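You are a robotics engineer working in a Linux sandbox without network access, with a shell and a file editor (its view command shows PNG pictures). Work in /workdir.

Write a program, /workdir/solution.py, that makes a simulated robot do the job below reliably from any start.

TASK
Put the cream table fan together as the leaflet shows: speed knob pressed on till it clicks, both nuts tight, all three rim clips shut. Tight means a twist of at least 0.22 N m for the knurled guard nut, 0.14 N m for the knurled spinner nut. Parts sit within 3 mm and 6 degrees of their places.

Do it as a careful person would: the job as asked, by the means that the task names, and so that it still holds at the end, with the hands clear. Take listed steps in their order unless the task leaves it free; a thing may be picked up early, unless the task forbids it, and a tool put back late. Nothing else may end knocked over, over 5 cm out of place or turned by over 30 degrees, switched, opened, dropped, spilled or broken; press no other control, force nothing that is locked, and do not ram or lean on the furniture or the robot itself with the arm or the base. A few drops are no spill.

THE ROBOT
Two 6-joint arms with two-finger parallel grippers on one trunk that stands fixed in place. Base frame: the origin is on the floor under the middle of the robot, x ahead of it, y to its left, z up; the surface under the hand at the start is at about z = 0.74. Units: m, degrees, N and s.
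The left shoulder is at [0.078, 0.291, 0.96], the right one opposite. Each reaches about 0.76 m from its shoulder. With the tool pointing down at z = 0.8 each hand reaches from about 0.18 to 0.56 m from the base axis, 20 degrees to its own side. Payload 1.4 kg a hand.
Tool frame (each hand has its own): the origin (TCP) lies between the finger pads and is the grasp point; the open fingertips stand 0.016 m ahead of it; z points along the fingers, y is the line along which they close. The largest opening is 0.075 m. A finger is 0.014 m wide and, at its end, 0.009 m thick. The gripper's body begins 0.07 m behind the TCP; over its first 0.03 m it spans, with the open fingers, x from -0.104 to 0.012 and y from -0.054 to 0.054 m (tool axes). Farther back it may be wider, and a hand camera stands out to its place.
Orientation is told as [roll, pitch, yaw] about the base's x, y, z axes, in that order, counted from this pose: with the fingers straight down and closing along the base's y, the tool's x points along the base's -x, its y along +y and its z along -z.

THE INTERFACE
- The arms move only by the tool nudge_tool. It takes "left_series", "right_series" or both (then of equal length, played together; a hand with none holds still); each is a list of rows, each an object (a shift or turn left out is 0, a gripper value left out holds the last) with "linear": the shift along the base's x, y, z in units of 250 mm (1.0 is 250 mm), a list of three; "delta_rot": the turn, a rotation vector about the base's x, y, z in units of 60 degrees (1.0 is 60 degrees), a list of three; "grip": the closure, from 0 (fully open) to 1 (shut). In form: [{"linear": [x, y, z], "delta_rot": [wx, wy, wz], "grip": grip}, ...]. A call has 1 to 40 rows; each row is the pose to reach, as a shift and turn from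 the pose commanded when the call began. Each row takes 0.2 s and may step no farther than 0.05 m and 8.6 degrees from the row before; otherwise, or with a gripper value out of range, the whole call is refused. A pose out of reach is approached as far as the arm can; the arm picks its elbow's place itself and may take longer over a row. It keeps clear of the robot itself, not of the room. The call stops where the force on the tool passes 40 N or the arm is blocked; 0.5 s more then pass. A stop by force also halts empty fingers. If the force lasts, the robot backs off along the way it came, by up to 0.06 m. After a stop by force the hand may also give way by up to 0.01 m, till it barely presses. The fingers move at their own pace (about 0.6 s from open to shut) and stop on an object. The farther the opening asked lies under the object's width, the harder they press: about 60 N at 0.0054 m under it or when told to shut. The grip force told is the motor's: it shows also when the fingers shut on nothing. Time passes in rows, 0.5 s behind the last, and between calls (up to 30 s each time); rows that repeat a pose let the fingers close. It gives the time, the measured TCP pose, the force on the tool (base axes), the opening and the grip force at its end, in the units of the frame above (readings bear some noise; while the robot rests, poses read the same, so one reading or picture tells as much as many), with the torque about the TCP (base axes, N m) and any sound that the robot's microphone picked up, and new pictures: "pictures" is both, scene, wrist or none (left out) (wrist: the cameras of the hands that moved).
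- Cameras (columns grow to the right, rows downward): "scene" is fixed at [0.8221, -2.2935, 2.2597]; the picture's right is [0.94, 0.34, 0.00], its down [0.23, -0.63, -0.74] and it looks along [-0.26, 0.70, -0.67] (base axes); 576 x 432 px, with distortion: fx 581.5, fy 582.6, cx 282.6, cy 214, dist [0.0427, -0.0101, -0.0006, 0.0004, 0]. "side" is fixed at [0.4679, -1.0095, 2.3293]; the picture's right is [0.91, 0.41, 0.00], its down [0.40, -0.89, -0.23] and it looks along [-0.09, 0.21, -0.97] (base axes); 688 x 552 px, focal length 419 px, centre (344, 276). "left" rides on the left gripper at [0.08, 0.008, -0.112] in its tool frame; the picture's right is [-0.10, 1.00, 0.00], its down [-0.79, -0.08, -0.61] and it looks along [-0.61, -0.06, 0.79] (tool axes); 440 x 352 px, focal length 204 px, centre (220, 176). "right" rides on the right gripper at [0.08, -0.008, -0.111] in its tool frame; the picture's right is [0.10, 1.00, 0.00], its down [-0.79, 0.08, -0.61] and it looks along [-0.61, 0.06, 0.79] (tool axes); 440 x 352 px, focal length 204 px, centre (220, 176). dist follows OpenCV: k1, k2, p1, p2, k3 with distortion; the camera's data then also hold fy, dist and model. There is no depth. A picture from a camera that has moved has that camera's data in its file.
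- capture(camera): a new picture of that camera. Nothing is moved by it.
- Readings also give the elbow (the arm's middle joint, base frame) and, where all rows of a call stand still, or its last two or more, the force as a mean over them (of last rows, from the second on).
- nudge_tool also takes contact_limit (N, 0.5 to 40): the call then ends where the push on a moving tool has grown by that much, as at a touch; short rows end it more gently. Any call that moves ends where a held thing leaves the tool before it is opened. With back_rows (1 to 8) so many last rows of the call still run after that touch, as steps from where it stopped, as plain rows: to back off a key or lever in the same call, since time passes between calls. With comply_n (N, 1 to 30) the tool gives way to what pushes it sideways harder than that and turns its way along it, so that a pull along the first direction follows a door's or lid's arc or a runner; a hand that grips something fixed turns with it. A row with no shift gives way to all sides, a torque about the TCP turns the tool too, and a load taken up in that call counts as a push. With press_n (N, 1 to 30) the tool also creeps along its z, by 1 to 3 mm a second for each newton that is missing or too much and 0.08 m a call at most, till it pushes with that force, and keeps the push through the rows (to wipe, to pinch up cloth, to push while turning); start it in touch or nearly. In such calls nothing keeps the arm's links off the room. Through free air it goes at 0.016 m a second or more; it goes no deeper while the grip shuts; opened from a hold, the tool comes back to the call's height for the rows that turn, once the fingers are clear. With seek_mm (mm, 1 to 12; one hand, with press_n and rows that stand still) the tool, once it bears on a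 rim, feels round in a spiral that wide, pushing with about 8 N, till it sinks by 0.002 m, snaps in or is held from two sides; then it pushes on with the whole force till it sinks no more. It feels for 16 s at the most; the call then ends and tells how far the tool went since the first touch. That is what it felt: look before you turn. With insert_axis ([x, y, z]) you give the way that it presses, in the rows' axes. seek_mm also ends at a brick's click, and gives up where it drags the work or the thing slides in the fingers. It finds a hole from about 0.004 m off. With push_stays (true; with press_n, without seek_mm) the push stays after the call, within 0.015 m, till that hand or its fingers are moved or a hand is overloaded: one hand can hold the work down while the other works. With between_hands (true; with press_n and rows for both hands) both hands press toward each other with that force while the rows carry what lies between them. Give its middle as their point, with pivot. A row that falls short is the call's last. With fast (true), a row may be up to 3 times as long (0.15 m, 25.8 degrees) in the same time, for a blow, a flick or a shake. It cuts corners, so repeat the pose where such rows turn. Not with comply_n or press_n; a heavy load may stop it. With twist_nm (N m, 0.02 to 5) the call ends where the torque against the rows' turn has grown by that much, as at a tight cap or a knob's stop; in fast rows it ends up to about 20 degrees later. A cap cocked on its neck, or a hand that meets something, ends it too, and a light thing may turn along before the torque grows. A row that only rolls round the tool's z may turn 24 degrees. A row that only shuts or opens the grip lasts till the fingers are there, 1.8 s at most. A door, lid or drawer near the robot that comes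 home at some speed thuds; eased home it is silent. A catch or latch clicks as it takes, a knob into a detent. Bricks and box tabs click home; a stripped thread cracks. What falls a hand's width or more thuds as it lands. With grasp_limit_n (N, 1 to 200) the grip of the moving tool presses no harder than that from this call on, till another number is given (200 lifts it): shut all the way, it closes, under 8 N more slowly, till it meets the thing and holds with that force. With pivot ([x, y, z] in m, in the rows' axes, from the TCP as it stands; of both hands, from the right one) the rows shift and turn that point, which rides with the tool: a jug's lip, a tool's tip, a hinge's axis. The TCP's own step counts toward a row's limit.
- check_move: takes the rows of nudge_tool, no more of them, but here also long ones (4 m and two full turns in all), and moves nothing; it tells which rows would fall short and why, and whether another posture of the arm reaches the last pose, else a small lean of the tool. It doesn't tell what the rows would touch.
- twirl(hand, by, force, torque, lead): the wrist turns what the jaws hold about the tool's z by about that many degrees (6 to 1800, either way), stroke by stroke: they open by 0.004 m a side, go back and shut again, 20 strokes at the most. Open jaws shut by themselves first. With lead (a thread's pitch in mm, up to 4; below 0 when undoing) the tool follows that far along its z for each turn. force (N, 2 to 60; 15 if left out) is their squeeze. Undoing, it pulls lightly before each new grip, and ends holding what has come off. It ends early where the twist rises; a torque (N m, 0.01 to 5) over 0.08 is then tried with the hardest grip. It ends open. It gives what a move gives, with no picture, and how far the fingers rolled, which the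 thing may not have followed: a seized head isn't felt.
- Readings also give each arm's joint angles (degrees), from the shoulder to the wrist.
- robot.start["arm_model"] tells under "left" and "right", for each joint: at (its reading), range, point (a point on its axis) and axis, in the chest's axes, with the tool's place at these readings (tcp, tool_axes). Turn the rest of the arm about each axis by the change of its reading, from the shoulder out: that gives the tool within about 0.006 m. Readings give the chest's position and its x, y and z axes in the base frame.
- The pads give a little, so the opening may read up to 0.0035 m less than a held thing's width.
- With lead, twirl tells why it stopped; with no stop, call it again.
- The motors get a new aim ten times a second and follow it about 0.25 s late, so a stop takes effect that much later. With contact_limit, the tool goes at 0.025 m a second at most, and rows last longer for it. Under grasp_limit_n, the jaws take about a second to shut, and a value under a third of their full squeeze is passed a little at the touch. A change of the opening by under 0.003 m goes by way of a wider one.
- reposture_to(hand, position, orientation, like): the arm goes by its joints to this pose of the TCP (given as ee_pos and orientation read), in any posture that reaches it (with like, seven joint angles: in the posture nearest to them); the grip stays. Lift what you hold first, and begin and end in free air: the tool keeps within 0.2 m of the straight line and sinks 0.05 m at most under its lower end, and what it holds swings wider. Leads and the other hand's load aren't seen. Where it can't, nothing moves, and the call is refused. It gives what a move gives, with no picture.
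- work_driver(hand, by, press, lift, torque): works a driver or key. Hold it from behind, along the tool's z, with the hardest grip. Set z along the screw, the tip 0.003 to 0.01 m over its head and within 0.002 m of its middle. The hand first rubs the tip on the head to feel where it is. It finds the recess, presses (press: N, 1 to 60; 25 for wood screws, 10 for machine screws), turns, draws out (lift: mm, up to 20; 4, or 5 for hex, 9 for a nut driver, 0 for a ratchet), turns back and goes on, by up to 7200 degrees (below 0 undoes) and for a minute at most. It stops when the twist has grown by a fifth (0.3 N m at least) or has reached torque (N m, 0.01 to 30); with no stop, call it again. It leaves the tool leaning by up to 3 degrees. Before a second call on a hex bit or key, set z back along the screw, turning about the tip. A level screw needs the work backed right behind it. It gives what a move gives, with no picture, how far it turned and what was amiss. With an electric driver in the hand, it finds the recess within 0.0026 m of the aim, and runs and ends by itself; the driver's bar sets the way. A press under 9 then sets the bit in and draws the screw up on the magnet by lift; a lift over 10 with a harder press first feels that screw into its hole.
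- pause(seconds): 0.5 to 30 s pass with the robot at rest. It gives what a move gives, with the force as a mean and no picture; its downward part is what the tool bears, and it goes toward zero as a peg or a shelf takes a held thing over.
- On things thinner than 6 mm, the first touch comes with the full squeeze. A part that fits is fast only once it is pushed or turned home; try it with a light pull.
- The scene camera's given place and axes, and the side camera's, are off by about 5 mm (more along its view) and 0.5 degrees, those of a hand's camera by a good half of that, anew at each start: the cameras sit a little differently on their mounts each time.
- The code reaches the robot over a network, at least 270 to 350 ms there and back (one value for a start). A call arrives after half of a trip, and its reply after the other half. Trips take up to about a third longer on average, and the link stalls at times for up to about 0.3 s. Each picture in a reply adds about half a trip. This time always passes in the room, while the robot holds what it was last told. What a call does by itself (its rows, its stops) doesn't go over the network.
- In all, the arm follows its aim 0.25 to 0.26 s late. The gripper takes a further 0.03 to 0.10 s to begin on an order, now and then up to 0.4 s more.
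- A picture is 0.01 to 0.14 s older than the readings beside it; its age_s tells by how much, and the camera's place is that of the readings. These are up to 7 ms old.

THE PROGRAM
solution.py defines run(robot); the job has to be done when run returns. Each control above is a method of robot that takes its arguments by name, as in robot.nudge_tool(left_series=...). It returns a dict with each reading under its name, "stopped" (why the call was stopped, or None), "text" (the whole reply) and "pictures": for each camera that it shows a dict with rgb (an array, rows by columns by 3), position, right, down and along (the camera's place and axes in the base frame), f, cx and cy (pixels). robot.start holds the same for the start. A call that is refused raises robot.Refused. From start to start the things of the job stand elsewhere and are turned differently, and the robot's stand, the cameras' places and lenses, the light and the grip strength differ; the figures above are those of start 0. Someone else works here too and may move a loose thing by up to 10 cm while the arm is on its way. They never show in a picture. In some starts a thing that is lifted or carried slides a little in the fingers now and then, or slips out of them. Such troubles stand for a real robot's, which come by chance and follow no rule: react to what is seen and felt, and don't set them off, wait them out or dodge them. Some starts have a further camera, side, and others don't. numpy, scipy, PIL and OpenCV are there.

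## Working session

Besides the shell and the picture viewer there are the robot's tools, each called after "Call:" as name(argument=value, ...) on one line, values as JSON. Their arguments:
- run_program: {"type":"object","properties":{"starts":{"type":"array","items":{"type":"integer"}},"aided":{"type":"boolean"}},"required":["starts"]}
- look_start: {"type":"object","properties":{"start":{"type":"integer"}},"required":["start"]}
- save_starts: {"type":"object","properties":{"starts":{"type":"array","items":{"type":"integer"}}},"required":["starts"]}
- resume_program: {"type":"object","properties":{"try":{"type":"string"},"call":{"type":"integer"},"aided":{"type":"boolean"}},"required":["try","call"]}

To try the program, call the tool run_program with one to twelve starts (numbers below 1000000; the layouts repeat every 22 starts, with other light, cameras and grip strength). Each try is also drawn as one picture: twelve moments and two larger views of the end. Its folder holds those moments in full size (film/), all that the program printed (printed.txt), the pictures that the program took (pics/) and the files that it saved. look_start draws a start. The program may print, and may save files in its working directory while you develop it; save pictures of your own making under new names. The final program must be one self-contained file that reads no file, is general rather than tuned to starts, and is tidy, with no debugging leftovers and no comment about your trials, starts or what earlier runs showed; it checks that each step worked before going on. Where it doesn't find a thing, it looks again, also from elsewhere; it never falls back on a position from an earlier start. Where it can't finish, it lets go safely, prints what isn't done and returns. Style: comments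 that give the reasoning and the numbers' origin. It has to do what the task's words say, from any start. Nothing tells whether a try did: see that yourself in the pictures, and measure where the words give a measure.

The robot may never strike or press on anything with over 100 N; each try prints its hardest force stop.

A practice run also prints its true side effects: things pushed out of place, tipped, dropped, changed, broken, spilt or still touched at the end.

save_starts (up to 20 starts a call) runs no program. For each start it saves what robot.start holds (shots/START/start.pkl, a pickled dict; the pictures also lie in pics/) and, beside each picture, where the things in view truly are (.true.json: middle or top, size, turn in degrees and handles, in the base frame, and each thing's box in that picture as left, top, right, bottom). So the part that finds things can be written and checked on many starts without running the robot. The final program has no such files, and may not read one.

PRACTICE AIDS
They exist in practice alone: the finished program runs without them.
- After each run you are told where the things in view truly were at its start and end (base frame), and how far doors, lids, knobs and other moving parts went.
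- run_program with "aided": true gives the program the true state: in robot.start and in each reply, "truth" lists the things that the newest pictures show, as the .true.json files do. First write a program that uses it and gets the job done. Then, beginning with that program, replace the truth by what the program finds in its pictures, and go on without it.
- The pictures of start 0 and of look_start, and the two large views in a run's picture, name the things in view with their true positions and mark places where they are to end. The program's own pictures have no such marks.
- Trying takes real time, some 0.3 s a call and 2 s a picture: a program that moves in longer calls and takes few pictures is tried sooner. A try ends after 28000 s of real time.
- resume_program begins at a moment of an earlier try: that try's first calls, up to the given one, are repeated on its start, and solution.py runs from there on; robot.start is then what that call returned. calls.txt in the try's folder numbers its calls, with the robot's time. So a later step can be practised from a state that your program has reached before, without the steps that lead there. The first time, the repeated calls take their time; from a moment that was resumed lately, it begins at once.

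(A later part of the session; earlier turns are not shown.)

```bash
cd /workdir; cat src/h_carry.py
```

```text
# ---------------------------------------------------------------- grasping and carrying

TURNS = np.arange(0, 360, 10.0)     # ways round a part from which a hand may come
LEANS = np.arange(0, 56, 5.0)
TIPS = np.tile(FINGER_POINTS[:, 2], 2) > -0.02


def fingertip(lean):
    """The point of the fingertips' end that a leaning hand brings onto a part's axis: near the lower corner."""
    ahead = 0.004 * np.clip(np.asarray(lean, float) / 20, -1, 1)
    return np.stack([ahead, 0 * ahead, 0 * ahead + 0.016], -1)


def pinch(azimuth, lean, low):
    """Tool poses that hold an upright cylinder, with the fingertips' lowest corner `low` over its foot.

    The fingers close along a level line, so the lean does not matter to the part."""
    azimuth, lean = np.broadcast_arrays(np.asarray(azimuth, float), np.asarray(lean, float))
    R, tip = tool(azimuth, lean), fingertip(lean)
    height = low + (0.007 - np.abs(tip[..., 0])) * np.abs(np.sin(np.radians(lean)))
    return height[..., None] * UP - apply(R, tip), R


def rim_grasps():
    """Tool poses on the rear guard's rim. Its wall slopes by 33 degrees, and so must the pads."""
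    side, lean, way = np.meshgrid([90.0, -90.0], np.arange(-10, 31, 5.0), TURNS, indexing="ij")
    slope = about([0, 1, 0], 33.0)
    R = slope @ tool(side, lean)
    p = [0.0868, 0, 0.033] - 0.012 * slope[:, 2] - apply(R, fingertip(lean))
    return apply(spin(way), p).reshape(-1, len(TURNS), 3), (spin(way) @ R).reshape(-1, len(TURNS), 3, 3), np.abs(lean).reshape(-1, len(TURNS))


class Grip:
    """How wide a part is between the pads, and how far they open to get round it."""

    def __init__(self, width, play=0.024):
        self.width, self.opening = width, min(OPEN, width + play)

    def fills(self, opening):
        """Whether the fingers' opening is that of the part; the pads give by up to 3.5 mm."""
        return -0.0042 < opening - self.width < 0.004


class Hold(Grip):
    """The ways to hold a part: rows of like grasps, each from all ways round, in the part's frame."""

    def __init__(self, width, low=None, allowed=None):
        super().__init__(width)
        if low is None:
            self.p, self.R, lean = rim_grasps()
        else:
            way, lean = np.meshgrid(TURNS, LEANS)
            self.p, self.R = pinch(way, lean, low)
        self.cost = 0.003 * lean        # the more upright the hand, the better
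        self.shunned = {hand: np.zeros(lean.shape) for hand in HANDS}   # what the grasps lose by failures
        self.allowed = np.ones(len(TURNS), bool) if allowed is None else allowed

    def shun(self, plan):
        """Make a grasp that has failed, and those like it, less likely to be chosen again."""
        rows, ways = np.indices(self.cost.shape)
        apart = np.hypot((rows - plan.row) / 2, wrap(ways - plan.way, len(TURNS)) / 3)
        self.shunned[plan.arm.name] += 0.25 * np.exp(-apart ** 2 / 2)

    def pose(self, row, way):
        return self.p[row, way], self.R[row, way]


class Plan:
    """A carry: the arm, its grasp, the degrees by which the part's goal is turned, and a mark for its ease."""

    GOOD = 1.25     # with 10 degrees left to every joint's limit and 9 mm of room, at both ends

    def __init__(self, mark=0.0, arm=None, row=0, way=0, turned=0.0):
        self.mark, self.arm, self.row, self.way, self.turned = mark, arm, row, way, turned


class Drag:
    """A slide of the propeller: marks for its end and for the whole, the arm and its tool's axes, the
    spot that is pushed on, the hub's way, and the parts that have to make room first."""

    def __init__(self, mark, gain, arm, spot, hubs, in_the_way):
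        self.mark, self.gain, self.arm, self.R = mark, gain, arm, None
        self.spot, self.hubs, self.in_the_way = spot, hubs, in_the_way


def best_of(plans):
    return max([Plan()] + list(plans), key=lambda plan: plan.mark)


def ablest(ends):
    """The arm that has the most ease at a goal."""
    return max(ends, key=lambda arm: ends[arm].clip(0).sum())


def lowest_tip(R):
    """From the TCP to the lowest point of the shut fingertips, for any stack of tool axes."""
    tips = FINGER_POINTS[FINGER_POINTS[:, 2] > 0.01]
    tips = np.r_[tips, tips * [1, -1, 1]] @ inverse(R)
    weight = np.exp(-(tips[..., 2:] - tips[..., 2:].min(-2, keepdims=True)) / 0.001)
    return (tips * weight).sum(-2) / weight.sum(-2)


HOVER = 0.04                                    # over a grasp: clear of all but the tallest part
# Spots on the blades' upper faces: the middle, and for an arm at full stretch one 11 mm from the tip.
BLADE_SPOTS = [spin(blade) @ spot for spot in ([0.056, 0, 0.011], [0.065, 0, 0.012]) for blade in (0, 120, 240)]


class Carrier(Finder):
    """Finds grasps, picks parts up and sets them down."""

    def __init__(self, robot):
        super().__init__(robot)
        # A finger beside the propeller's hub stands in a gap between blades; the other one then
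        # stands over the low half of a blade, which leaves the hub's upper 12 mm to hold.
        by_blades = np.isin((TURNS + 90) % 60, (40, 50))
        self.holds = {self.knob: Hold(0.0266, 0.003), self.nut: Hold(0.0442, 0.003), self.spinner: Hold(0.0302, 0.003),
                      self.propeller: Hold(0.0396, 0.014, by_blades), self.front: Hold(0.0494, 0.045),
                      self.rear: Hold(0.006)}
        self.taken_from = None      # the pose from which the part in hand was picked up
        self.last_pick = None       # the hold and the plan of the last pick

    def play(self, arm, p, R, width=None, **options):
        reply = super().play(arm, p, R, width, **options)
        part = self.held(arm)
        if part and ("left the tool" in (reply["stopped"] or "") or not part.grip.fills(arm.width)):
            # The first guess is that it has fallen straight down.
            falls = np.arange(0, 0.6, 0.003)
            gaps = clearance(self.known_obstacles(arm), part.at(part.outline) - falls[:, None, None] * UP, 0.0)
            part.pose = raised(part.pose, -falls[np.argmax(gaps < 0.003)])
            part.holder, part.strayed, part.dropped = None, True, True
            raise Trouble(f"the {part.name} has slipped out of the fingers")
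        if "meet the other arm" in reply["text"]:
            raise Trouble("the arms are in each other's way")
        return reply

    def hand_for(self, part, pose):
        """The tool pose that has a held part at a pose."""
        R = pose[1] @ part.in_hand[1].T
        return pose[0] - apply(R, part.in_hand[0]), R

    # ------------------------------------------------------------ choosing

    def ease(self, arm, poses, lift, width, but, spare=0.006):
        """How easily a hand comes down on poses from a height: 1 is ample, under 0 it has not the room to spare."""
        q, above = arm.solve(*poses), arm.solve(*raised(poses, lift))
        ease = (np.minimum(arm.margin(q), arm.margin(above)) - 5) / 20
        fine = ease > 0
        if fine.any():
            centres, radii = arm_balls(arm, np.array([q[fine], above[fine]]), width)
            centres[0, :, :FINGER_COUNT][:, TIPS, 2] += 2 * spare   # the fingertips are meant to come near the ground
            room = clearance(self.known_obstacles(arm, but), centres, radii).min(0)
            # The clutter's map is a few mm too fat, but lacks thin wires: a near pass will do, a wide one is better.
            berth = clearance([self.clutter], centres, radii).min(0)
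            ease[fine] = np.min([ease[fine], (room - spare) / 0.012, (berth - 0.002) / 0.04], 0)
        return np.minimum(ease, 1)

    def ease_at(self, arm, part, pose, lift=HOVER):
        """The ease of each of a part's grasps, were the part at a pose."""
        hold = self.holds[part]
        return self.ease(arm, compose(pose, (hold.p, hold.R)), lift, hold.opening, [part])

    def pairing(self, arm, part, at_start, at_end, period):
        """The best grasp for both ends of a carry. The goal may be turned by any multiple of the period."""
        hold = self.holds[part]
        shifts = np.arange(0, len(TURNS), int((period or 10) / 10))
        at_end = np.array([np.roll(at_end, -shift, 1) for shift in shifts])
        least = np.minimum(at_start, at_end)
        marks = 1 + least + 0.1 * (at_start + at_end) - hold.cost - hold.shunned[arm.name]
        marks = np.where((least > 0) & hold.allowed, np.maximum(marks, 0.01), 0)
        shift, row, way = np.unravel_index(marks.argmax(), marks.shape)
        return Plan(marks.max(), arm, row, way, TURNS[shifts[shift]])

    def plan(self, part, pose, ends, period):
        """The best carry from a pose; ends has each arm's ease at the goal."""
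        return best_of(self.pairing(arm, part, self.ease_at(arm, part, pose), at_end, period)
                       for arm, at_end in ends.items() if at_end.max() > 0)

    def space(self, part, spots, but=()):
        """How much room a part would have round it at places on the bench."""
        # A small part needs room for the fingers that will fetch it.
        others = [lambda points, t=t: t.distance(points) - 0.015 * t.small
                  for t in self.things if t is not part and t not in but]
        others += [self.clutter]
        room = np.min([distance(spots + height * UP) for distance in others for height in (0.01, 0.03)], 0) - part.radius
        return np.where(inside(self.area, spots[:, :2], 0.01 - 0.6 * part.radius), room, -1.0)

    # ------------------------------------------------------------ doing

    def pick(self, part, plan):
        self.last_pick = self.holds[part], plan
        self.take_up(plan.arm, part, self.holds[part], self.holds[part].pose(plan.row, plan.way))

    def take_up(self, arm, part, grip, tool_pose):
        """Grip a part and lift it. The tool's pose is given in the part's frame."""
        grasp = lambda height: raised(compose(part.pose, tool_pose), height)
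        self.send(arm, grasp(HOVER), grip.opening)
        self.confirm(part, [self.look(arm)])
        self.line(arm, *grasp(0.008), step=0.008)
        self.confirm(part, [self.look(arm)], 0.002)
        if self.settle(arm, *grasp(0), within=0.0012) > 0.004:
            part.strayed = True
            raise Trouble(f"the fingers do not get round the {part.name}")
        self.grip(arm, 0, on=grip.width)
        if not grip.fills(arm.width):
            part.strayed = True
            raise Trouble(f"the fingers did not get hold of the {part.name}")
        # A part that is on the shaft has to come straight off it.
        on_shaft = norm((part.p - self.fan.p)[:2]) < 0.03
        above = grasp(max(TABLE + SHAFT_TOP + 0.01 - part.p[2], 0.015) if on_shaft else HOVER)
        if part.p[2] < TABLE + 0.005 and part.tilt < 5:
            self.taken_from = part.pose
        part.holder, part.grip, part.on_fan, part.dropped = arm, grip, None, False
        part.in_hand = relative(arm.pose(), part.pose)
        if part is not self.rear:       # the fingers have centred it
            part.in_hand[0][1] = -part.in_hand[1][1] @ part.middle
        part.as_gripped, part.as_slid = part.in_hand, None
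        self.line(arm, *above, step=0.005 if on_shaft else 0.015)
        self.track_load(arm, [self.look(arm)])

    def let_go(self, arm, width):
        """Open the fingers with the arm gone slack, so that it does not spring."""
        part = self.held(arm)
        self.lean_on(arm)
        if part:
            part.holder = None
        self.grip(arm, width)

    def draw_back(self, arm):
        """Draw the open fingers back along themselves, and a little up."""
        p, R = arm.pose()
        for back in (0.03 * R[:, 2] - 0.012 * UP, 0.03 * R[:, 2], -0.02 * UP):
            if arm.margin(arm.solve(p - back, R)) > 2:
                return self.line(arm, p - back, step=0.015)

    def set_down(self, arm, goal):
        part = self.held(arm)
        self.travel(arm, self.hand_for(part, raised(goal, HOVER)))
        self.line(arm, *self.hand_for(part, raised(goal, 0.005)), step=0.012)
        self.line(arm, *self.hand_for(part, raised(goal, -0.001)), lead=self.lag(arm), step=0.003)
        self.let_go(arm, part.grip.opening)
        self.place(part, (np.r_[part.p[:2], TABLE], spin(part.yaw)))
        self.draw_back(arm)

    def free_spots(self, part, arm):
        """Where a part can stand on the bench, beginning with the spots that are best for an arm."""
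        spots = np.transpose(grid(np.arange(0.2, 0.8, 0.02), np.arange(-0.4, 0.4, 0.02), [TABLE]))
        space = self.space(part, spots)
        spots, space = spots[space > 0.012], space[space > 0.012]
        # A hand has the most freedom about half a metre from its shoulder.
        off = np.abs(norm((spots - arm.shoulder)[:, :2]) - 0.5)
        return spots[np.argsort(off - np.minimum(space, 0.06) + 0.1 * norm(spots - part.p))]

    def pick_out(self, part):
        """Take up a small part that has toppled or is hemmed in, and put it in the open, as upright as can be.

        Let go within 45 degrees of upright, it falls on its foot. Where the hand cannot lean so far, or gets hold of
        its faces only, it leaves the part on its side, or at worst on its head, such that it can go on from there."""
        round_about = lambda point, R: (point + 0.001 * UP - 0.012 * R[..., 2], R)     # the fingertips reach 4 mm past it
        leans = np.arange(-40, 56, 5.0)
        firsts, lasts = tool(*grid(TURNS, leans, [-30.0, 0.0, 30.0])), tool(*np.meshgrid(TURNS, leans, indexing="ij"))
        across = np.abs(part.pose[1][:, 2] @ firsts[:, :, 1].T)
        grips = [(Grip(self.holds[part].width, 0.012), firsts[across < 0.1]), (Grip(part.height, 0.012), firsts[across > 0.98])]
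        ways = []
        for arm in self.arms:
            ends = [(spot, self.ease(arm, round_about(spot + part.middle, lasts), HOVER, grips[0][0].opening, [part]).clip(None, 0.4))
                    for spot in self.free_spots(part, arm)[:40:4]]
            for grip, R in grips:
                at_start = self.ease(arm, round_about(part.at(part.middle), R), HOVER, grip.opening, [part], 0.001)
                for first, (spot, at_end) in product(np.argsort(-at_start)[:min(40, (at_start > 0).sum())], ends):
                    axis = lasts @ (part.pose[1][:, 2] @ R[first])
                    tilt = np.degrees(np.arccos(axis[..., 2].clip(-1, 1)))
                    # With its top ahead, a part is next gripped with the fingers leaning back, else leaning far ahead.
                    onward = np.maximum(at_end[:, :6].max(1), np.roll(at_end[:, -4:].max(1), len(TURNS) // 2))
                    onward = onward[np.round(bearing(axis) / 10).astype(int)]
                    rest = np.select([tilt < 41, onward <= 0, np.abs(tilt - 90) < 26, tilt > 160], [4 - tilt / 60, 0, 1 + onward, onward])
                    ease = np.minimum(at_start[first], at_end)
                    marks = (ease + rest) * (ease > 0) * (rest > 0)
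                    ways.append((marks.max(), arm, grip, R[first], spot, lasts[np.unravel_index(marks.argmax(), marks.shape)]))
        mark, arm, grip, first, spot, last = max(ways, key=lambda way: way[0], default=[0] * 6)
        if mark > 0:
            self.take_up(arm, part, grip, relative(part.pose, round_about(part.at(part.middle), first)))
            attitude = last @ part.in_hand[1]
            self.set_down(arm, part.on_bench((spot - attitude @ part.middle, attitude)))
        part.strayed = part.dropped = True      # where no hand gets at it, it may have been seen wrongly
        if mark <= 0:
            raise Trouble(f"no hand gets at the {part.name}")

    def plan_relay(self, part, worth, reach):
        """A carry to a spot of the bench to which `worth` gives a better mark, and that goal; or None.

        reach: the arm that will most likely take the part on from there."""
        starts = {arm: self.ease_at(arm, part, part.pose) for arm in self.arms}
        best, goal, tried = Plan(worth(part.pose) + 0.2), None, 0
        for spot in self.free_spots(part, reach):
            first = best_of(self.pairing(arm, part, at_start, self.ease_at(arm, part, (spot, spin(part.yaw))), None)
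                            for arm, at_start in starts.items() if at_start.max() > 0)
            if first.mark:
                pose, tried = (spot, spin(part.yaw + first.turned)), tried + 1
                second = worth(pose)
                first.mark = min(first.mark + 0.3, second) + 0.01 * second
                if first.mark > best.mark:
                    best, goal = first, pose
            if best.mark > Plan.GOOD + 0.3 or tried > (25 if goal else 80):
                break
        return goal and (best, goal)

    def relay(self, part, worth, reach):
        """Put a part on a spot of the bench to which `worth` gives a better mark; returns whether there was one."""
        found = self.plan_relay(part, worth, reach)
        if found:
            self.pick(part, found[0])
            self.set_down(found[0].arm, found[1])
        return bool(found)

    def supposing(self, thing, pose, question):
        """Answer a question as if a thing were at another pose."""
        real, thing.pose = thing.pose, pose
        answer = question()
        thing.pose = real
        return answer

    # ------------------------------------------------------------ with the shut fingertips

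    def touches(self, arm, part, point, R=None):
        """Tool axes with which the fingertips might bear on a point of a part, and their ease; the upright are liked."""
        if R is None:
            azimuths = self.facing(arm, point) + np.arange(-70, 71, 10.0)
            R = tool(*grid(azimuths, np.arange(10, 71, 4.0), np.arange(-105, 106, 15.0)))
        return R, self.ease(arm, (point - lowest_tip(R), R), 0.025, 0, [part]) * (0.8 - 0.2 * R[:, 2, 2])

    def touch(self, arm, R, part, spot, depth, check):
        """Set the shut fingertips on a spot of a part, and go on by a depth. check: tests a picture on the way."""
        tip = lowest_tip(R)
        self.send(arm, (part.at(spot) - tip + 0.025 * UP, R), 0.0)
        check([self.look(arm)])
        self.line(arm, part.at(spot) - tip + 0.012 * UP, R, step=0.005)
        self.settle(arm, part.at(spot) - tip + 0.005 * UP, R, within=0.0015)
        self.line(arm, part.at(spot) - tip - depth * UP, R, lead=self.lag(arm, push=1.0), step=0.003)

    def plan_drag(self, worth):
        """How to slide the propeller, by a fingertip on a blade, to where `worth` gives it a better mark; or None."""
        part = self.propeller
        worth_at = lru_cache(None)(lambda x, y: worth(np.array([0.02 * x, 0.02 * y, TABLE])))
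        nuts = [nut for nut in (self.nut, self.spinner) if not nut.on_fan]
        least = min(0.008, self.space(part, part.p[None], nuts)[0] - 0.002)
        holds = []
        for spot in BLADE_SPOTS:
            for arm in self.arms:
                R, ease = self.touches(arm, part, part.at(spot))
                some = self.random.permutation(np.flatnonzero(ease > 0.4 * max(ease.max(), 0)))[:200]
                holds += [(spot, arm, R[some], ease[some])] * bool(len(some))
        drags = []
        for way, distance in zip(*grid(np.arange(0, 360, 15.0), np.arange(0.03, 0.22, 0.02))):
            hubs = part.p + np.linspace(0, distance, 9)[:, None] * heading(way)
            if holds and self.space(part, hubs, nuts).min() > least:
                mark = worth_at(*np.round(hubs[-1, :2] / 0.02).astype(int))
                in_the_way = [nut for nut in nuts if self.in_swath(nut, nut.p, hubs)]
                for spot, arm, R, ease in holds:
                    # The blade rises by 15 degrees anticlockwise, and the push tips it outward by 11.
                    # Down a slope of 17 degrees the fingertip slides off, and the sooner the nearer the tip.
                    askew = np.radians(way - part.yaw - bearing(spot))
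                    downhill = 11 * np.cos(askew) - 15 * np.sin(askew)
                    cost = distance + 0.3 * len(in_the_way) + 0.04 * max(downhill - 5, 0) + 0.3 * (norm(spot) > 0.06)
                    drags.append((Drag(mark, mark - cost, arm, spot, hubs, in_the_way), R, ease))
        here = worth_at(*np.round(part.p[:2] / 0.02).astype(int))
        best, best_total = None, -np.inf
        for drag, R, ease in sorted(drags, key=lambda entry: -entry[0].gain):
            if drag.mark > here + 0.05 and drag.gain + 0.6 * ease.max() > best_total + 0.02:
                for tip in drag.hubs[[8, 4]] + part.pose[1] @ drag.spot:
                    ease = np.minimum(ease, self.touches(drag.arm, part, tip, R)[1])
                    R, ease = R[ease > 0], ease[ease > 0]
                if len(ease) and drag.gain + 0.6 * ease.max() > best_total:
                    best, best_total, drag.R = drag, drag.gain + 0.6 * ease.max(), R[ease.argmax()]
        return best

    def in_swath(self, part, spot, hubs):
        return norm((hubs - spot)[:, :2]).min() < self.propeller.radius + part.radius + 0.012

    def drag(self, drag):
        """Slide the propeller over the bench, and find where it has got to.

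        Its friction on the bench acts right under the fingertip, so it does not turn."""
        part, arm = self.propeller, drag.arm
        # The propeller tips till the blade rests on the bench, which takes the fingertip down by 7 mm.
        self.touch(arm, drag.R, part, drag.spot, 0.007, lambda views: self.confirm(part, views))
        self.lean_on(arm, 4.0)
        start, R = arm.pose()
        way = (drag.hubs[-1] - part.p) * [1, 1, 0]
        self.line(arm, start + way + 0.012 * unit(way), R, push=4.0, step=0.008)   # the soft arm trails by 12 mm
        self.lean_on(arm)
        part.pose, part.strayed = (part.p + (arm.pose()[0] - start) * [1, 1, 0], part.pose[1]), True
        self.line(arm, arm.pose()[0] + 0.032 * UP, R, step=0.008)
        if not self.refit(part, [self.look(arm)], [0.006, 0.006, 0.001, 0, 0, 4], FAR):
            self.find_again(part)
```

```bash
cd /workdir; sed -n 1,290p src/i_build.py
```

```text
# ---------------------------------------------------------------- putting the fan together

# Where each part's foot belongs, in the fan's frame.
KNOB_SEAT, REAR_SEAT, NUT_SEAT = STEM + 0.001 * UP, FACE * UP, 0.1507 * UP
PROPELLER_SEAT, SPINNER_SEAT, FRONT_SEAT = 0.169 * UP, 0.1945 * UP, 0.181 * UP
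PROPELLER_CLEAR = SHAFT_TOP - PROPELLER_SEAT[2] + 0.016
FRONT_CLEAR = SPINNER_SEAT[2] + 0.019 - FRONT_SEAT[2] + 0.012     # over the spinner nut
# A clip is pushed by this point inside the shut fingertips, on an arc of this radius about its hinge.
KNUCKLE, ARC = np.array([0.0, 0.0, 0.010]), 0.0185


class Fitter(Carrier):
    """The leaflet's steps. Each may be run again after a failure, from wherever its part then is."""

    hanging = NO_LEAD   # the lag of the hand that last came down through free air with a part

    def seat_ease(self, part, seat, lift):
        """Each arm's ease at a seat. Leaning by over 40 degrees, a hand neither sees nor holds its part well."""
        cost = self.holds[part].cost
        return {arm: self.ease_at(arm, part, (self.fan.at(seat), self.fan.pose[1]), lift) - 24 * np.maximum(cost - 0.12, 0)
                for arm in self.arms}

    def both_views(self, arm, watched):
        return [self.look(arm)] + ([self.look(self.other(arm))] if watched else [])

    def offset(self, part, seat):
        """How far a part is beside and above its seat."""
        off = relative(self.fan.pose, part.pose)[0] - seat
        return norm(off[:2]), off[2]

    def over(self, part, seat, height):
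        """The tool pose that has the held part so high over its seat, which is a pose in the fan's frame."""
        return self.hand_for(part, raised(compose(self.fan.pose, seat), height))

    def bring(self, arm, seat, clear, gap):
        """Carry the held part over its seat at a clear height, and let it hang `gap` over the seat, true to the
        fan as both hands' cameras see the two. Returns whether the other hand found a place to watch from."""
        part = self.held(arm)
        self.travel(arm, self.over(part, seat, clear))
        target = self.fan.at(seat[0]) + gap * UP
        own = unit((target - self.camera(arm, *arm.pose())[0]) * [1, 1, 0])
        # Seen from the side, and 35 degrees from above, which also shows what is inside the guard.
        watched = self.watch(self.other(arm), target, lambda sight: -np.abs(sight @ own) - np.abs(sight[:, 2] + 0.57),
                             through=[part, self.fan, self.rear])
        self.track_both(arm, watched)
        self.settle(arm, *self.over(part, seat, clear), within=0.0025)
        self.line(arm, *self.over(part, seat, gap), lead=self.lag(arm), step=0.006)
        self.align(arm, seat, gap, watched)
        return watched

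    def track_both(self, arm, watched):
        views = self.both_views(arm, watched)
        self.track_fan(views)
        self.track_load(arm, views)

    def align(self, arm, seat, height, watched):
        """Look and correct till the held part hangs plumb over its seat."""
        part = self.held(arm)
        for _ in range(4):
            self.track_both(arm, watched)
            beside, above = self.offset(part, seat[0])
            askew = np.degrees(norm(rotvec(part.pose[1] @ (self.fan.pose[1] @ seat[1]).T)))
            off = max(beside, askew / 1500, abs(above - height) / 5)
            if off > 0.0006:
                self.settle(arm, *self.over(part, seat, height))
            if off < 0.0015:
                break
        self.hanging = self.lag(arm)

    def pushing(self, push):
        """The lead with which a part that is let down bears on its seat with so many N."""
        return self.hanging[0] - push / STIFFNESS * UP, self.hanging[1]

    def lower(self, arm, seat, entry):
        """Let the held part down on its seat, which it meets at the height `entry`; returns how high it stays.

        From here on the fan guides the part, and correcting would only shove the fan."""
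        part = self.held(arm)
        above = lambda: self.offset(part, seat[0])[1]
        if entry > 0.008:
            self.line(arm, *self.over(part, seat, entry - 0.006), lead=self.hanging, step=0.002)
            if above() > entry - 0.002:
                self.feel_in(arm, self.over(part, seat, entry - 0.006), self.hanging)
            if above() > entry - 0.002:
                return above()
        self.line(arm, *self.over(part, seat, 0), lead=self.pushing(1.5), step=0.003)
        if part is self.rear and above() > 0.002:     # it may stand on the pins
            rocked = [self.over(part, (seat[0], seat[1] @ spin(angle)), 0) for angle in 3 * np.sin(np.linspace(0, 4 * np.pi, 25))]
            self.trace(arm, *map(np.array, zip(*rocked)), lead=self.pushing(2.0), step=0.003)
        return above()

    def feel_in(self, arm, pose, lead):
        """Circle a part that bears on a rim. The joints' friction swallows the first 3 mm of the circles."""
        share = np.linspace(0, 1, 40)
        radius = 0.0055 * np.minimum(np.minimum(4 * share, 0.5 + 0.6 * share), 8 * (1 - share))
        self.trace(arm, pose[0] + radius[:, None] * heading(900 * share), np.array([pose[1]] * 40), lead=lead, step=0.003)

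    def lift_off(self, arm, place, height):
        """Raise the held part from its place, with pulls too light to lift the fan; returns whether it came."""
        part = self.held(arm)
        seat = place, spin(part.yaw - self.fan.yaw)
        while self.offset(part, place)[1] < height - 0.003:
            before = self.offset(part, place)[1]
            self.line(arm, *self.over(part, seat, before + 0.013), lead=self.hanging, step=0.004)
            if self.offset(part, place)[1] < before + 0.003:
                return False
        return True

    def leave(self, arm, width=None):
        """Let go of a part on the fan."""
        part = self.held(arm)
        self.let_go(arm, width or part.grip.opening)
        part.on_fan = relative(self.fan.pose, part.pose)

    def seated(self, part, seat, views, proud=0.0):
        """Whether pictures show a part on its seat, or at most `proud` over it.

        On its seat it is centred by its fit, so sideways the pictures need only rule out that it lies beside it."""
        self.track_fan(views)
        if not self.refit(part, views, [0.001, 0.001, 0.002, 2, 2, 3], FAR[2:]):
            return False
        beside, above = self.offset(part, seat)
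        return beside < 0.004 and above < proud + 0.0022 and part.tilt < 4

    def put_on(self, part, place, period, clear, entry, proud=0.0):
        """Fetch a part and lower it on its place, which it meets at the height `entry`. It may stay `proud` over it."""
        plan = self.fetch(part, self.seat_ease(part, place, clear), period)
        arm, seat = plan.arm, (place, spin(plan.turned))
        watched = self.bring(arm, seat, clear, entry + 0.004)
        for _ in range(3):
            if self.lower(arm, seat, entry) < proud + 0.003:
                break
            if not self.lift_off(arm, place, entry + 0.004):
                self.line(arm, *self.over(part, seat, 0), lead=self.pushing(3.0), step=0.003)
                break
            self.settle(arm, *self.over(part, seat, entry + 0.004), within=0.001)
            self.align(arm, seat, entry + 0.004, watched)
        else:
            raise Trouble(f"the {part.name} does not go on")
        self.leave(arm)
        self.draw_back(arm)
        if not self.seated(part, place, self.both_views(arm, watched), proud):
            raise Trouble(f"the {part.name} does not sit on its place")

    # ------------------------------------------------------------ knob

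    def fit_knob(self):
        """Hang the knob on its stem, then press it home with the fingertips: held, it would be tilted and jam."""
        knob, top = self.knob, self.knob.height * UP
        if not (knob.on_fan and self.offset(knob, KNOB_SEAT)[1] < 0.006):
            self.sounds = ""
            self.put_on(knob, KNOB_SEAT, None, 0.03, STEM_TOP - KNOB_SEAT[2], 0.003)
        ways = []
        for arm in self.arms:
            R, ease = self.touches(arm, knob, knob.at(top))
            R, ease = R[ease > 0], ease[ease > 0]
            # The less the wrist has to be strained, the surer is the push's direction.
            strain = norm(arm.strain(arm.solve(knob.at(top) - lowest_tip(R), R)))
            ways += [(mark, arm, axes) for mark, axes in zip(np.minimum(ease, 0.6) - 40 * strain, R)]
        if not ways:
            raise Trouble("no hand reaches the speed knob")
        _, arm, R = max(ways, key=lambda way: way[0])
        clicked = lambda: "snap" in self.sounds or "click" in self.sounds
        if not clicked():
            self.touch(arm, R, knob, top, 0.001, self.track_fan)
            for push in (5, 10, 15, 20, 25, 30):
                if not clicked():
                    self.lean_on(arm, push)
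            self.lean_on(arm)
            self.line(arm, arm.pose()[0] + 0.025 * UP, R, step=0.008)
            self.seated(knob, KNOB_SEAT, [self.look(arm)])
        if not clicked():
            raise Trouble("the speed knob does not click")

    # ------------------------------------------------------------ rear guard and propeller

    def fit_rear_guard(self):
        if not self.rear.on_fan:
            self.look_ahead()
        self.put_on(self.rear, REAR_SEAT, 180, SHAFT_TOP - FACE + 0.015, BOSS_TOP - FACE)

    def later(self, question):
        """Answer a question about the time when the rear guard will be on the fan."""
        return self.supposing(self.rear, (self.fan.at(REAR_SEAT), self.fan.pose[1]), question)

    def ends(self, part):
        """Each arm's ease in bringing a nut or the front guard to the fan."""
        if part is self.front:
            return self.later(lambda: self.seat_ease(part, FRONT_SEAT, FRONT_CLEAR))
        return self.later(lambda: self.stroke_ease(part, NUT_SEAT if part is self.nut else SPINNER_SEAT)[1])

    def shift(self, part, taken=lambda spot: False):
        """Move a part whose turn is still to come to where it is better to be had, and off the spots that are taken."""
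        ends = self.ends(part)
        worth = lambda pose: -1.0 if taken(pose[0]) else self.later(lambda: self.plan(part, pose, ends, part.period).mark)
        return self.relay(part, worth, ablest(ends))

    def make_room(self, part, worth, reach):
        """Move a later part off a spot where this one can be handed on; returns whether that was possible."""
        for other in (self.spinner, self.front):
            if other is not part and not other.on_fan:
                found = self.supposing(other, raised(other.pose, -1.0), lambda: self.plan_relay(part, worth, reach))
                if found and self.shift(other, lambda spot: norm(spot - found[1][0]) < part.span + other.span + 0.02):
                    return True
        return False

    def fetch(self, part, ends, period):
        """Pick a part up with a grasp that also works at its goal, first bringing it nearer if need be."""
        worth = lambda pose: self.plan(part, pose, ends, period).mark
        for _ in range(4):
            mark = worth(part.pose)
            if mark >= Plan.GOOD or not (self.relay(part, worth, ablest(ends)) or not mark and self.make_room(part, worth, ablest(ends))):
                break
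        plan = self.plan(part, part.pose, ends, period)
        if not plan.mark:
            if part.small:
                self.pick_out(part)
            raise Trouble(f"no hand could carry the {part.name} to the fan from where it was")
        self.pick(part, plan)
        return plan

    def propeller_marks(self):
        """A mark for where the propeller lies, and a function that gives such a mark for any spot.

        It is that of the carry to the fan; where a hand can at least pick it up and hand it on, it is up to 0.9."""
        part = self.propeller
        ends = self.later(lambda: self.seat_ease(part, PROPELLER_SEAT, PROPELLER_CLEAR))

        def worth(spot, turns=(-1, 0, 1)):      # a drag may turn it a little
            starts = {arm: self.later(lambda: self.ease_at(arm, part, (spot, part.pose[1]))) for arm in self.arms}
            mark = min(best_of(self.pairing(arm, part, np.roll(at_start, turned, 1), ends[arm], None)
                               for arm, at_start in starts.items()).mark for turned in turns)
            mark = max(mark, 0.9 * max((ease * self.holds[part].allowed).max() for ease in starts.values()))
            # Of spots that are out of reach, the nearer are better.
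            return mark or -4 * max(min(norm((spot - arm.shoulder)[:2]) for arm in self.arms) - 0.6, 0)

        return worth(part.p, [0]), worth

    def draw_propeller_near(self):
        """The propeller mostly lies too far away to be gripped by its hub; a blade is nearer."""
        for _ in range(6):
            mark, worth = self.propeller_marks()
            drag = mark < Plan.GOOD and self.plan_drag(worth)
            if not drag or drag.mark < mark + 0.05:
                return
            if not drag.in_the_way:
                self.drag(drag)
            elif not self.shift(drag.in_the_way[0], lambda spot: self.in_swath(drag.in_the_way[0], spot, drag.hubs)):
                return

    def look_ahead(self):
        """The mounted rear guard overhangs the bench: first move the parts to which it would bar the way."""
        for nut in (self.nut, self.spinner):
            if self.later(lambda: max(self.ease_at(arm, nut, nut.pose).max() for arm in self.arms)) < 0.3:
                self.shift(nut)
        mark, worth = self.propeller_marks()
        if mark < 0.5:
            drag = self.later(lambda: self.plan_drag(worth))
            if not drag or drag.mark < 0.5:
                self.draw_propeller_near()

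    def fit_propeller(self):
        if self.propeller.p[2] < TABLE + 0.005:
            self.draw_propeller_near()
        self.put_on(self.propeller, PROPELLER_SEAT, None, PROPELLER_CLEAR, SHAFT_TOP - PROPELLER_SEAT[2])

    # ------------------------------------------------------------ nuts

    def fit_guard_nut(self):
        self.screw_on(self.nut, NUT_SEAT, BOSS_TOP, 0.22)

    def fit_spinner(self):
        self.screw_on(self.spinner, SPINNER_SEAT, SHAFT_TOP, 0.14)

    def stroke_ease(self, nut, place):
        """The longest stroke (degrees) that a hand makes with ease, and each arm's ease for grasps that begin it."""
        above, down = self.seat_ease(nut, place, SHAFT_TOP - place[2] + 0.012), self.seat_ease(nut, place, 0.012)
        for stroke in (100, 80, 60, 40):
            ends = {arm: np.min([above[arm]] + [np.roll(down[arm], k, 1) for k in range(stroke // 10 + 1)], 0) for arm in self.arms}
            if max(ease.max() for ease in ends.values()) > 0.4:
                break
        return stroke, ends

    def swing(self, arm, degrees, **options):
        """Turn the hand clockwise about the fan's shaft, which is how both threads tighten."""
        p, R = arm.pose()
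        turns = spin(np.linspace(0, -degrees, 30)[1:])
        return self.trace(arm, self.fan.p + turns @ (p - self.fan.p), turns @ R, **options)
```

```bash
cd /workdir; sed -n 291,560p src/i_build.py
```

```text
    def start_nut(self, arm, seat, top, stroke, clear):
        """Set the held nut on its thread and turn it till a light pull shows that the thread has taken it."""
        nut, entry = self.held(arm), top - seat[0][2]
        for _ in range(4):
            self.bring(arm, seat, clear, entry + 0.004)
            self.line(arm, *self.over(nut, seat, entry - 0.004), lead=self.pushing(1.0), step=0.002)
            self.park(self.other(arm))
            self.swing(arm, stroke, lead=(-0.003 * UP, np.eye(3)), swing=5, twist_nm=0.1)
            if not self.lift_off(arm, seat[0], clear):
                return self.lean_on(arm)
        raise Trouble(f"the thread does not take the {nut.name}")

    def regrip(self, arm, nut, row, azimuth, force, lead):
        """Swing the open hand back round a nut on the fan, and grip it there.

        The joints' friction is the same at each stroke: returns the lead that will make up for it next time."""
        centre = np.r_[self.fan.p[:2], nut.p[2]], np.eye(3)
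        now = bearing(arm.pose()[1][:, 1]) - 90
        p, R = compose(centre, pinch(np.linspace(azimuth - wrap(azimuth - now), azimuth, 30)[1:], LEANS[row], 0.0035))
        self.trace(arm, p, R, lead=lead)
        lead = self.lag(arm)
        if norm(arm.pose()[0] - p[-1]) > 0.0018:
            self.settle(arm, p[-1], R[-1], within=0.0015)
        self.grip(arm, 0, force, self.holds[nut].width)
        if not self.holds[nut].fills(arm.width):
            nut.strayed = True
            raise Trouble(f"the fingers did not get hold of the {nut.name}")
        return lead

    def measure_nut(self, arm, nut, place):
        """How high over its seat a nut is on its thread: as the hand's camera shows it, or else as reckoned."""
        views = [self.look(arm)]
        self.track_fan(views)
        self.place(nut, (np.r_[self.fan.p[:2], nut.p[2]], np.eye(3)))
        self.refit(nut, views, [0.0005, 0.0005, 0.002, 1, 1, 0])
        return self.offset(nut, place)[1]

    def screw_on(self, nut, place, top, tight):
        """Run a nut down its thread in strokes, and tighten it to well over `tight` (N m)."""
        clear, opening = SHAFT_TOP - place[2] + 0.012, self.holds[nut].width + 0.012
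        stroke, ends = self.stroke_ease(nut, place)
        if nut.on_fan:
            plan = best_of(self.pairing(arm, nut, ease, ease, 360) for arm, ease in ends.items())
            if not plan.mark:
                raise Trouble(f"no hand can turn the {nut.name}")
            arm, azimuth = plan.arm, self.fan.yaw + TURNS[plan.way]
            grasp = compose((np.r_[self.fan.p[:2], nut.p[2]], np.eye(3)), pinch(azimuth, LEANS[plan.row], 0.0035))
            self.send(arm, raised(grasp, clear - 0.01), opening)
            self.track_fan([self.look(arm)])
            self.line(arm, *grasp, step=0.01)
        else:
            plan = self.fetch(nut, ends, None)
            arm, azimuth = plan.arm, self.fan.yaw + TURNS[plan.way] + plan.turned
            self.start_nut(arm, (place, spin(plan.turned)), top, stroke, clear)
            self.leave(arm, opening)
        # Both threads have a pitch of 1.25 mm, so 10 mm of them take 8 turns.
        snug, lead, above = 0, NO_LEAD, 0.0     # snug: how many strokes on end have stopped on their twist
        for count in range(int(11 * 360 / stroke)):
            if snug or count % 4 == 0:
                above = self.measure_nut(arm, nut, place)
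            if snug and above < 0.0015 * snug:
                self.regrip(arm, nut, plan.row, azimuth, 50, lead)
                # Pushing down keeps the fan from turning along. Slow rows keep the stop from coming late.
                self.lean_on(arm, 4.0)
                reply = self.swing(arm, min(stroke, 50), push=4.0, swing=1.5, twist_nm=1.6 * tight)
                self.let_go(arm, opening)
                if "torque" in (reply["stopped"] or ""):
                    self.draw_back(arm)
                    if self.measure_nut(arm, nut, place) < 0.003:
                        return
                    raise Trouble(f"the {nut.name} has jammed above its seat")
                snug = min(snug, 1)
            else:
                lead = self.regrip(arm, nut, plan.row, azimuth, 20, lead)
                reply = self.swing(arm, stroke, lead=(-0.0005 * UP, np.eye(3)), swing=7 if above > 0.003 else 5, twist_nm=0.075)
                snug = snug + 1 if "torque" in (reply["stopped"] or "") else 0
                self.grip(arm, opening)
                self.place(nut, raised(nut.pose, -0.00125 * stroke / 360 * (not snug)))
        raise Trouble(f"the {nut.name} does not get tight")

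    # ------------------------------------------------------------ front guard and clips

    def fit_front_guard(self):
        self.put_on(self.front, FRONT_SEAT, 120, FRONT_CLEAR, 0.006)

    def clip_views(self):
        """Pictures of the clips, from above and as far as can be from outside: the cage then hides the least."""
        views = []
        for arm in self.arms:
            self.park(self.other(arm))
            for clip in CLIP_TURNS:
                outward = self.front.pose[1] @ heading(clip)
                if self.watch(arm, self.front.at(spin(clip) @ HINGE), lambda sight: -2 * np.abs(sight[:, 2] + 0.75) - sight @ outward,
                              through=[self.front, self.rear]):
                    views.append(self.look(arm))
        if not (views and self.refit(self.front, views, [0.003, 0.003, 0.001, 1, 1, 0], FAR[2:])):
            raise Trouble("the front guard is not to be seen on the fan")
        self.track_clips(views, 66)
        # The guard sits on the rear one, so the fan is wherever the guard is; its base tells how it is turned.
        seen = self.front.pose
        guess = seen[0] - FRONT_SEAT, self.fan.pose[1]
        found = fit(self.fan.shape, views, guess, [0.001, 0.001, 0.001, 0, 0, 3], FAR[2:], self.covers(self.fan))
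        self.place(self.fan, found.pose if found.support > THERE else guess)
        self.place(self.front, seen)
        return views

    def is_shut(self, clip, views):
        """Whether the views would show a clip's tab if it were open, and do not."""
        marks, pixels = (table[0] for table in tab_marks(views, self.front.pose, [clip], CLIP_ANGLES, self.blue_covers()))
        return pixels[-1] > 40 and marks[1:].max() < max(marks[0], TAB_SEEN)

    def turn_front(self, degrees):
        """Turn the front guard on the rim, by its cap."""
        guard, hold = self.front, self.holds[self.front]
        ends = self.seat_ease(guard, FRONT_SEAT, 0.025)
        plan = best_of(self.pairing(arm, guard, np.roll(ease, 1, 1), np.minimum(ease, np.roll(ease, 2, 1)), 360) for arm, ease in ends.items())
        if not plan.mark:
            raise Trouble("no hand can turn the front guard")
        arm = plan.arm
        grasp = lambda height: raised(compose((guard.p, self.fan.pose[1]), hold.pose(plan.row, plan.way - 1)), height)
        self.send(arm, grasp(0.025), hold.opening)
        self.line(arm, *grasp(0.005), step=0.01)
        self.settle(arm, *grasp(0), within=0.001)
        self.grip(arm, 0, 20, hold.width)
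        self.swing(arm, -degrees, lead=self.lag(arm), swing=2)
        self.let_go(arm, hold.opening)
        self.place(guard, (guard.p, guard.pose[1] @ spin(degrees)))
        self.draw_back(arm)

    def square_front(self):
        """See that the front guard has a clip at the fan's back, as in the leaflet; returns the last pictures."""
        for _ in range(4):
            views = self.clip_views()
            askew = wrap(self.front.yaw - self.fan.yaw, 120)
            if abs(askew) < 2.5:
                return views
            self.turn_front(-askew)
        raise Trouble("the front guard stays turned off its place")

    def on_arc(self, clip, R, angle, radius=ARC):
        """Where the TCP is when the fingertips stand at an angle from straight below a clip's hinge."""
        local = HINGE + radius * about([0, -1, 0], np.asarray(angle, float)) @ -UP
        return self.front.at(local @ spin(clip).T) - apply(R, KNUCKLE)

    def pusher(self, arm, clip):
        """The tool axes with which a hand best pushes a clip shut, and a mark for them."""
        azimuth, lean, roll = grid(self.facing(arm, self.front.p) + np.arange(-120, 121, 10.0), np.arange(0, 91, 10.0), np.arange(-90, 91, 45.0))
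        R = tool(azimuth, lean, roll)
        dome = self.front.bodies[:-len(CLIP_TURNS)]
        obstacles = self.known_obstacles(arm, [self.front]) + [self.clutter, lambda points: self.front.distance(points, dome)]
        margin, room = np.full(len(R), 99.0), np.full(len(R), 1.0)
        for angle, radius in ((150, 0.045), (150, ARC), (90, ARC), (30, ARC), (60, 0.04)):
            q = arm.solve(self.on_arc(clip, R, angle, radius), R)
            margin = np.minimum(margin, arm.margin(q))
            good = (margin > 5) & (room > 0.001)
            centres, radii = arm_balls(arm, q[good], 0)
            behind = np.r_[np.tile(FINGER_POINTS[:, 2], 2) < 0.004, np.ones(len(radii) - FINGER_COUNT, bool)]
            room[good] = np.minimum(room[good], clearance(obstacles, centres[:, behind], radii[behind]))
        inward = unit(-self.front.pose[1] @ heading(clip) - UP)
        marks = 2 + R[:, :, 2] @ inward + 60 * np.minimum(room, 0.012) + np.minimum(margin, 20) / 40 - 0.001 * np.abs(roll)
        marks *= (margin > 5) & (room > 0.001)
        return marks.max(), arm, R[marks.argmax()]

    def push_clip(self, clip, last):
        """Swing a clip down with the shut fingertips, to the angle `last`. It takes 1 to 2 N."""
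        mark, arm, R = max((self.pusher(arm, clip) for arm in self.arms), key=lambda way: way[0])
        if not mark:
            raise Trouble("no hand reaches one of the clips")
        self.send(arm, (self.on_arc(clip, R, 150, 0.045), R), 0.0)
        views = [self.look(arm)]    # the last push may have turned the guard
        if self.refit(self.front, views, [0.0015, 0.0015, 0.0007, 0, 0, 0]):
            self.track_clips(views, 12)
        self.line(arm, self.on_arc(clip, R, 150, 0.025), R, step=0.01)
        self.settle(arm, self.on_arc(clip, R, 150), R, within=0.001)
        lead = self.lag(arm)
        for angles in np.array_split(np.linspace(150, last, 25)[1:], 4):
            self.trace(arm, self.on_arc(clip, R, angles), np.array([R] * len(angles)), lead=lead, step=0.003)
        self.line(arm, self.on_arc(clip, R, 60, 0.04), R, step=0.01)

    def shut_clips(self):
        self.square_front()
        open_clips = CLIP_TURNS
        for last in (25, 20, 15, 15):
            for clip in open_clips:
                self.push_clip(clip, last)
            views = self.square_front()
            open_clips = [clip for clip in CLIP_TURNS if not self.is_shut(clip, views)]
            if not open_clips:
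                return
        raise Trouble("a clip stays open")

    # ------------------------------------------------------------ failures

    def clear_hands(self):
        """Put back what a hand still holds, or leave it on the fan if it is fast there, and park both."""
        for arm in self.arms:
            part = self.held(arm)
            if part:
                self.park(self.other(arm))
            if part and norm((part.p - self.fan.at(STEM if part is self.knob else UP))[:2]) < 0.01:
                place = relative(self.fan.pose, part.pose)[0]
                if not self.lift_off(arm, place, (STEM_TOP + 0.01 if part is self.knob else 0.225) - place[2]):
                    self.leave(arm)
                    self.draw_back(arm)
        for arm in sorted(self.arms, key=lambda arm: self.held(arm) is not None):
            if self.held(arm):
                self.set_down(arm, self.taken_from)
            elif 0.002 < arm.width and arm.gripping:
                self.let_go(arm, min(OPEN, arm.width + 0.02))
                self.draw_back(arm)
            self.park(arm)
            # After a stop at speed the robot's aim is not where the hand was read. At rest here it is, to 3 mm.
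            if norm(arm.aim[0] - arm.read[0]) > 0.006:
                arm.aim = arm.read

    def recover(self, thing):
        """Find a thing if it has strayed, and set it on its foot if it has toppled."""
        for _ in range(5):
            if thing.strayed:
                self.find_again(thing)
            if thing.tilt < 45 or not thing.small:
                return
            self.pick_out(thing)
        raise Trouble(f"the {thing.name} does not stay upright")

    def persist(self, step, tries=7):
        """Do a step; after a failure clear the hands, find what has strayed, and do it again."""
        for attempt in range(tries):
            try:
                if attempt:
                    self.clear_hands()
                for thing in self.things:
                    self.recover(thing)
                return step()
            except Trouble as why:
                print(f"{step.__name__}: {why}")
                trouble = why
                if self.last_pick:
                    self.last_pick[0].shun(self.last_pick[1])
                for arm in self.arms:       # better a shaky reach than none
                    arm.reserve *= 0.5 if attempt > 2 else 1
        raise trouble


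def run(robot):
    fitter = Fitter(robot)
    steps = [("the speed knob", fitter.fit_knob), ("the rear guard", fitter.fit_rear_guard),
             ("the guard nut", fitter.fit_guard_nut), ("the propeller", fitter.fit_propeller),
             ("the spinner nut", fitter.fit_spinner), ("the front guard", fitter.fit_front_guard),
             ("the rim clips", fitter.shut_clips)]
    try:
        fitter.take_stock()
        while steps:
            fitter.persist(steps[0][1])
            steps.pop(0)
        print("The fan is put together.")
    except Trouble as why:
        print(f"Giving up: {why}. Not done: {', '.join(name for name, _ in steps)}.")
    for _ in range(3):
        try:
            return fitter.clear_hands()
        except Trouble as why:
            print(f"Clearing the hands: {why}")
```

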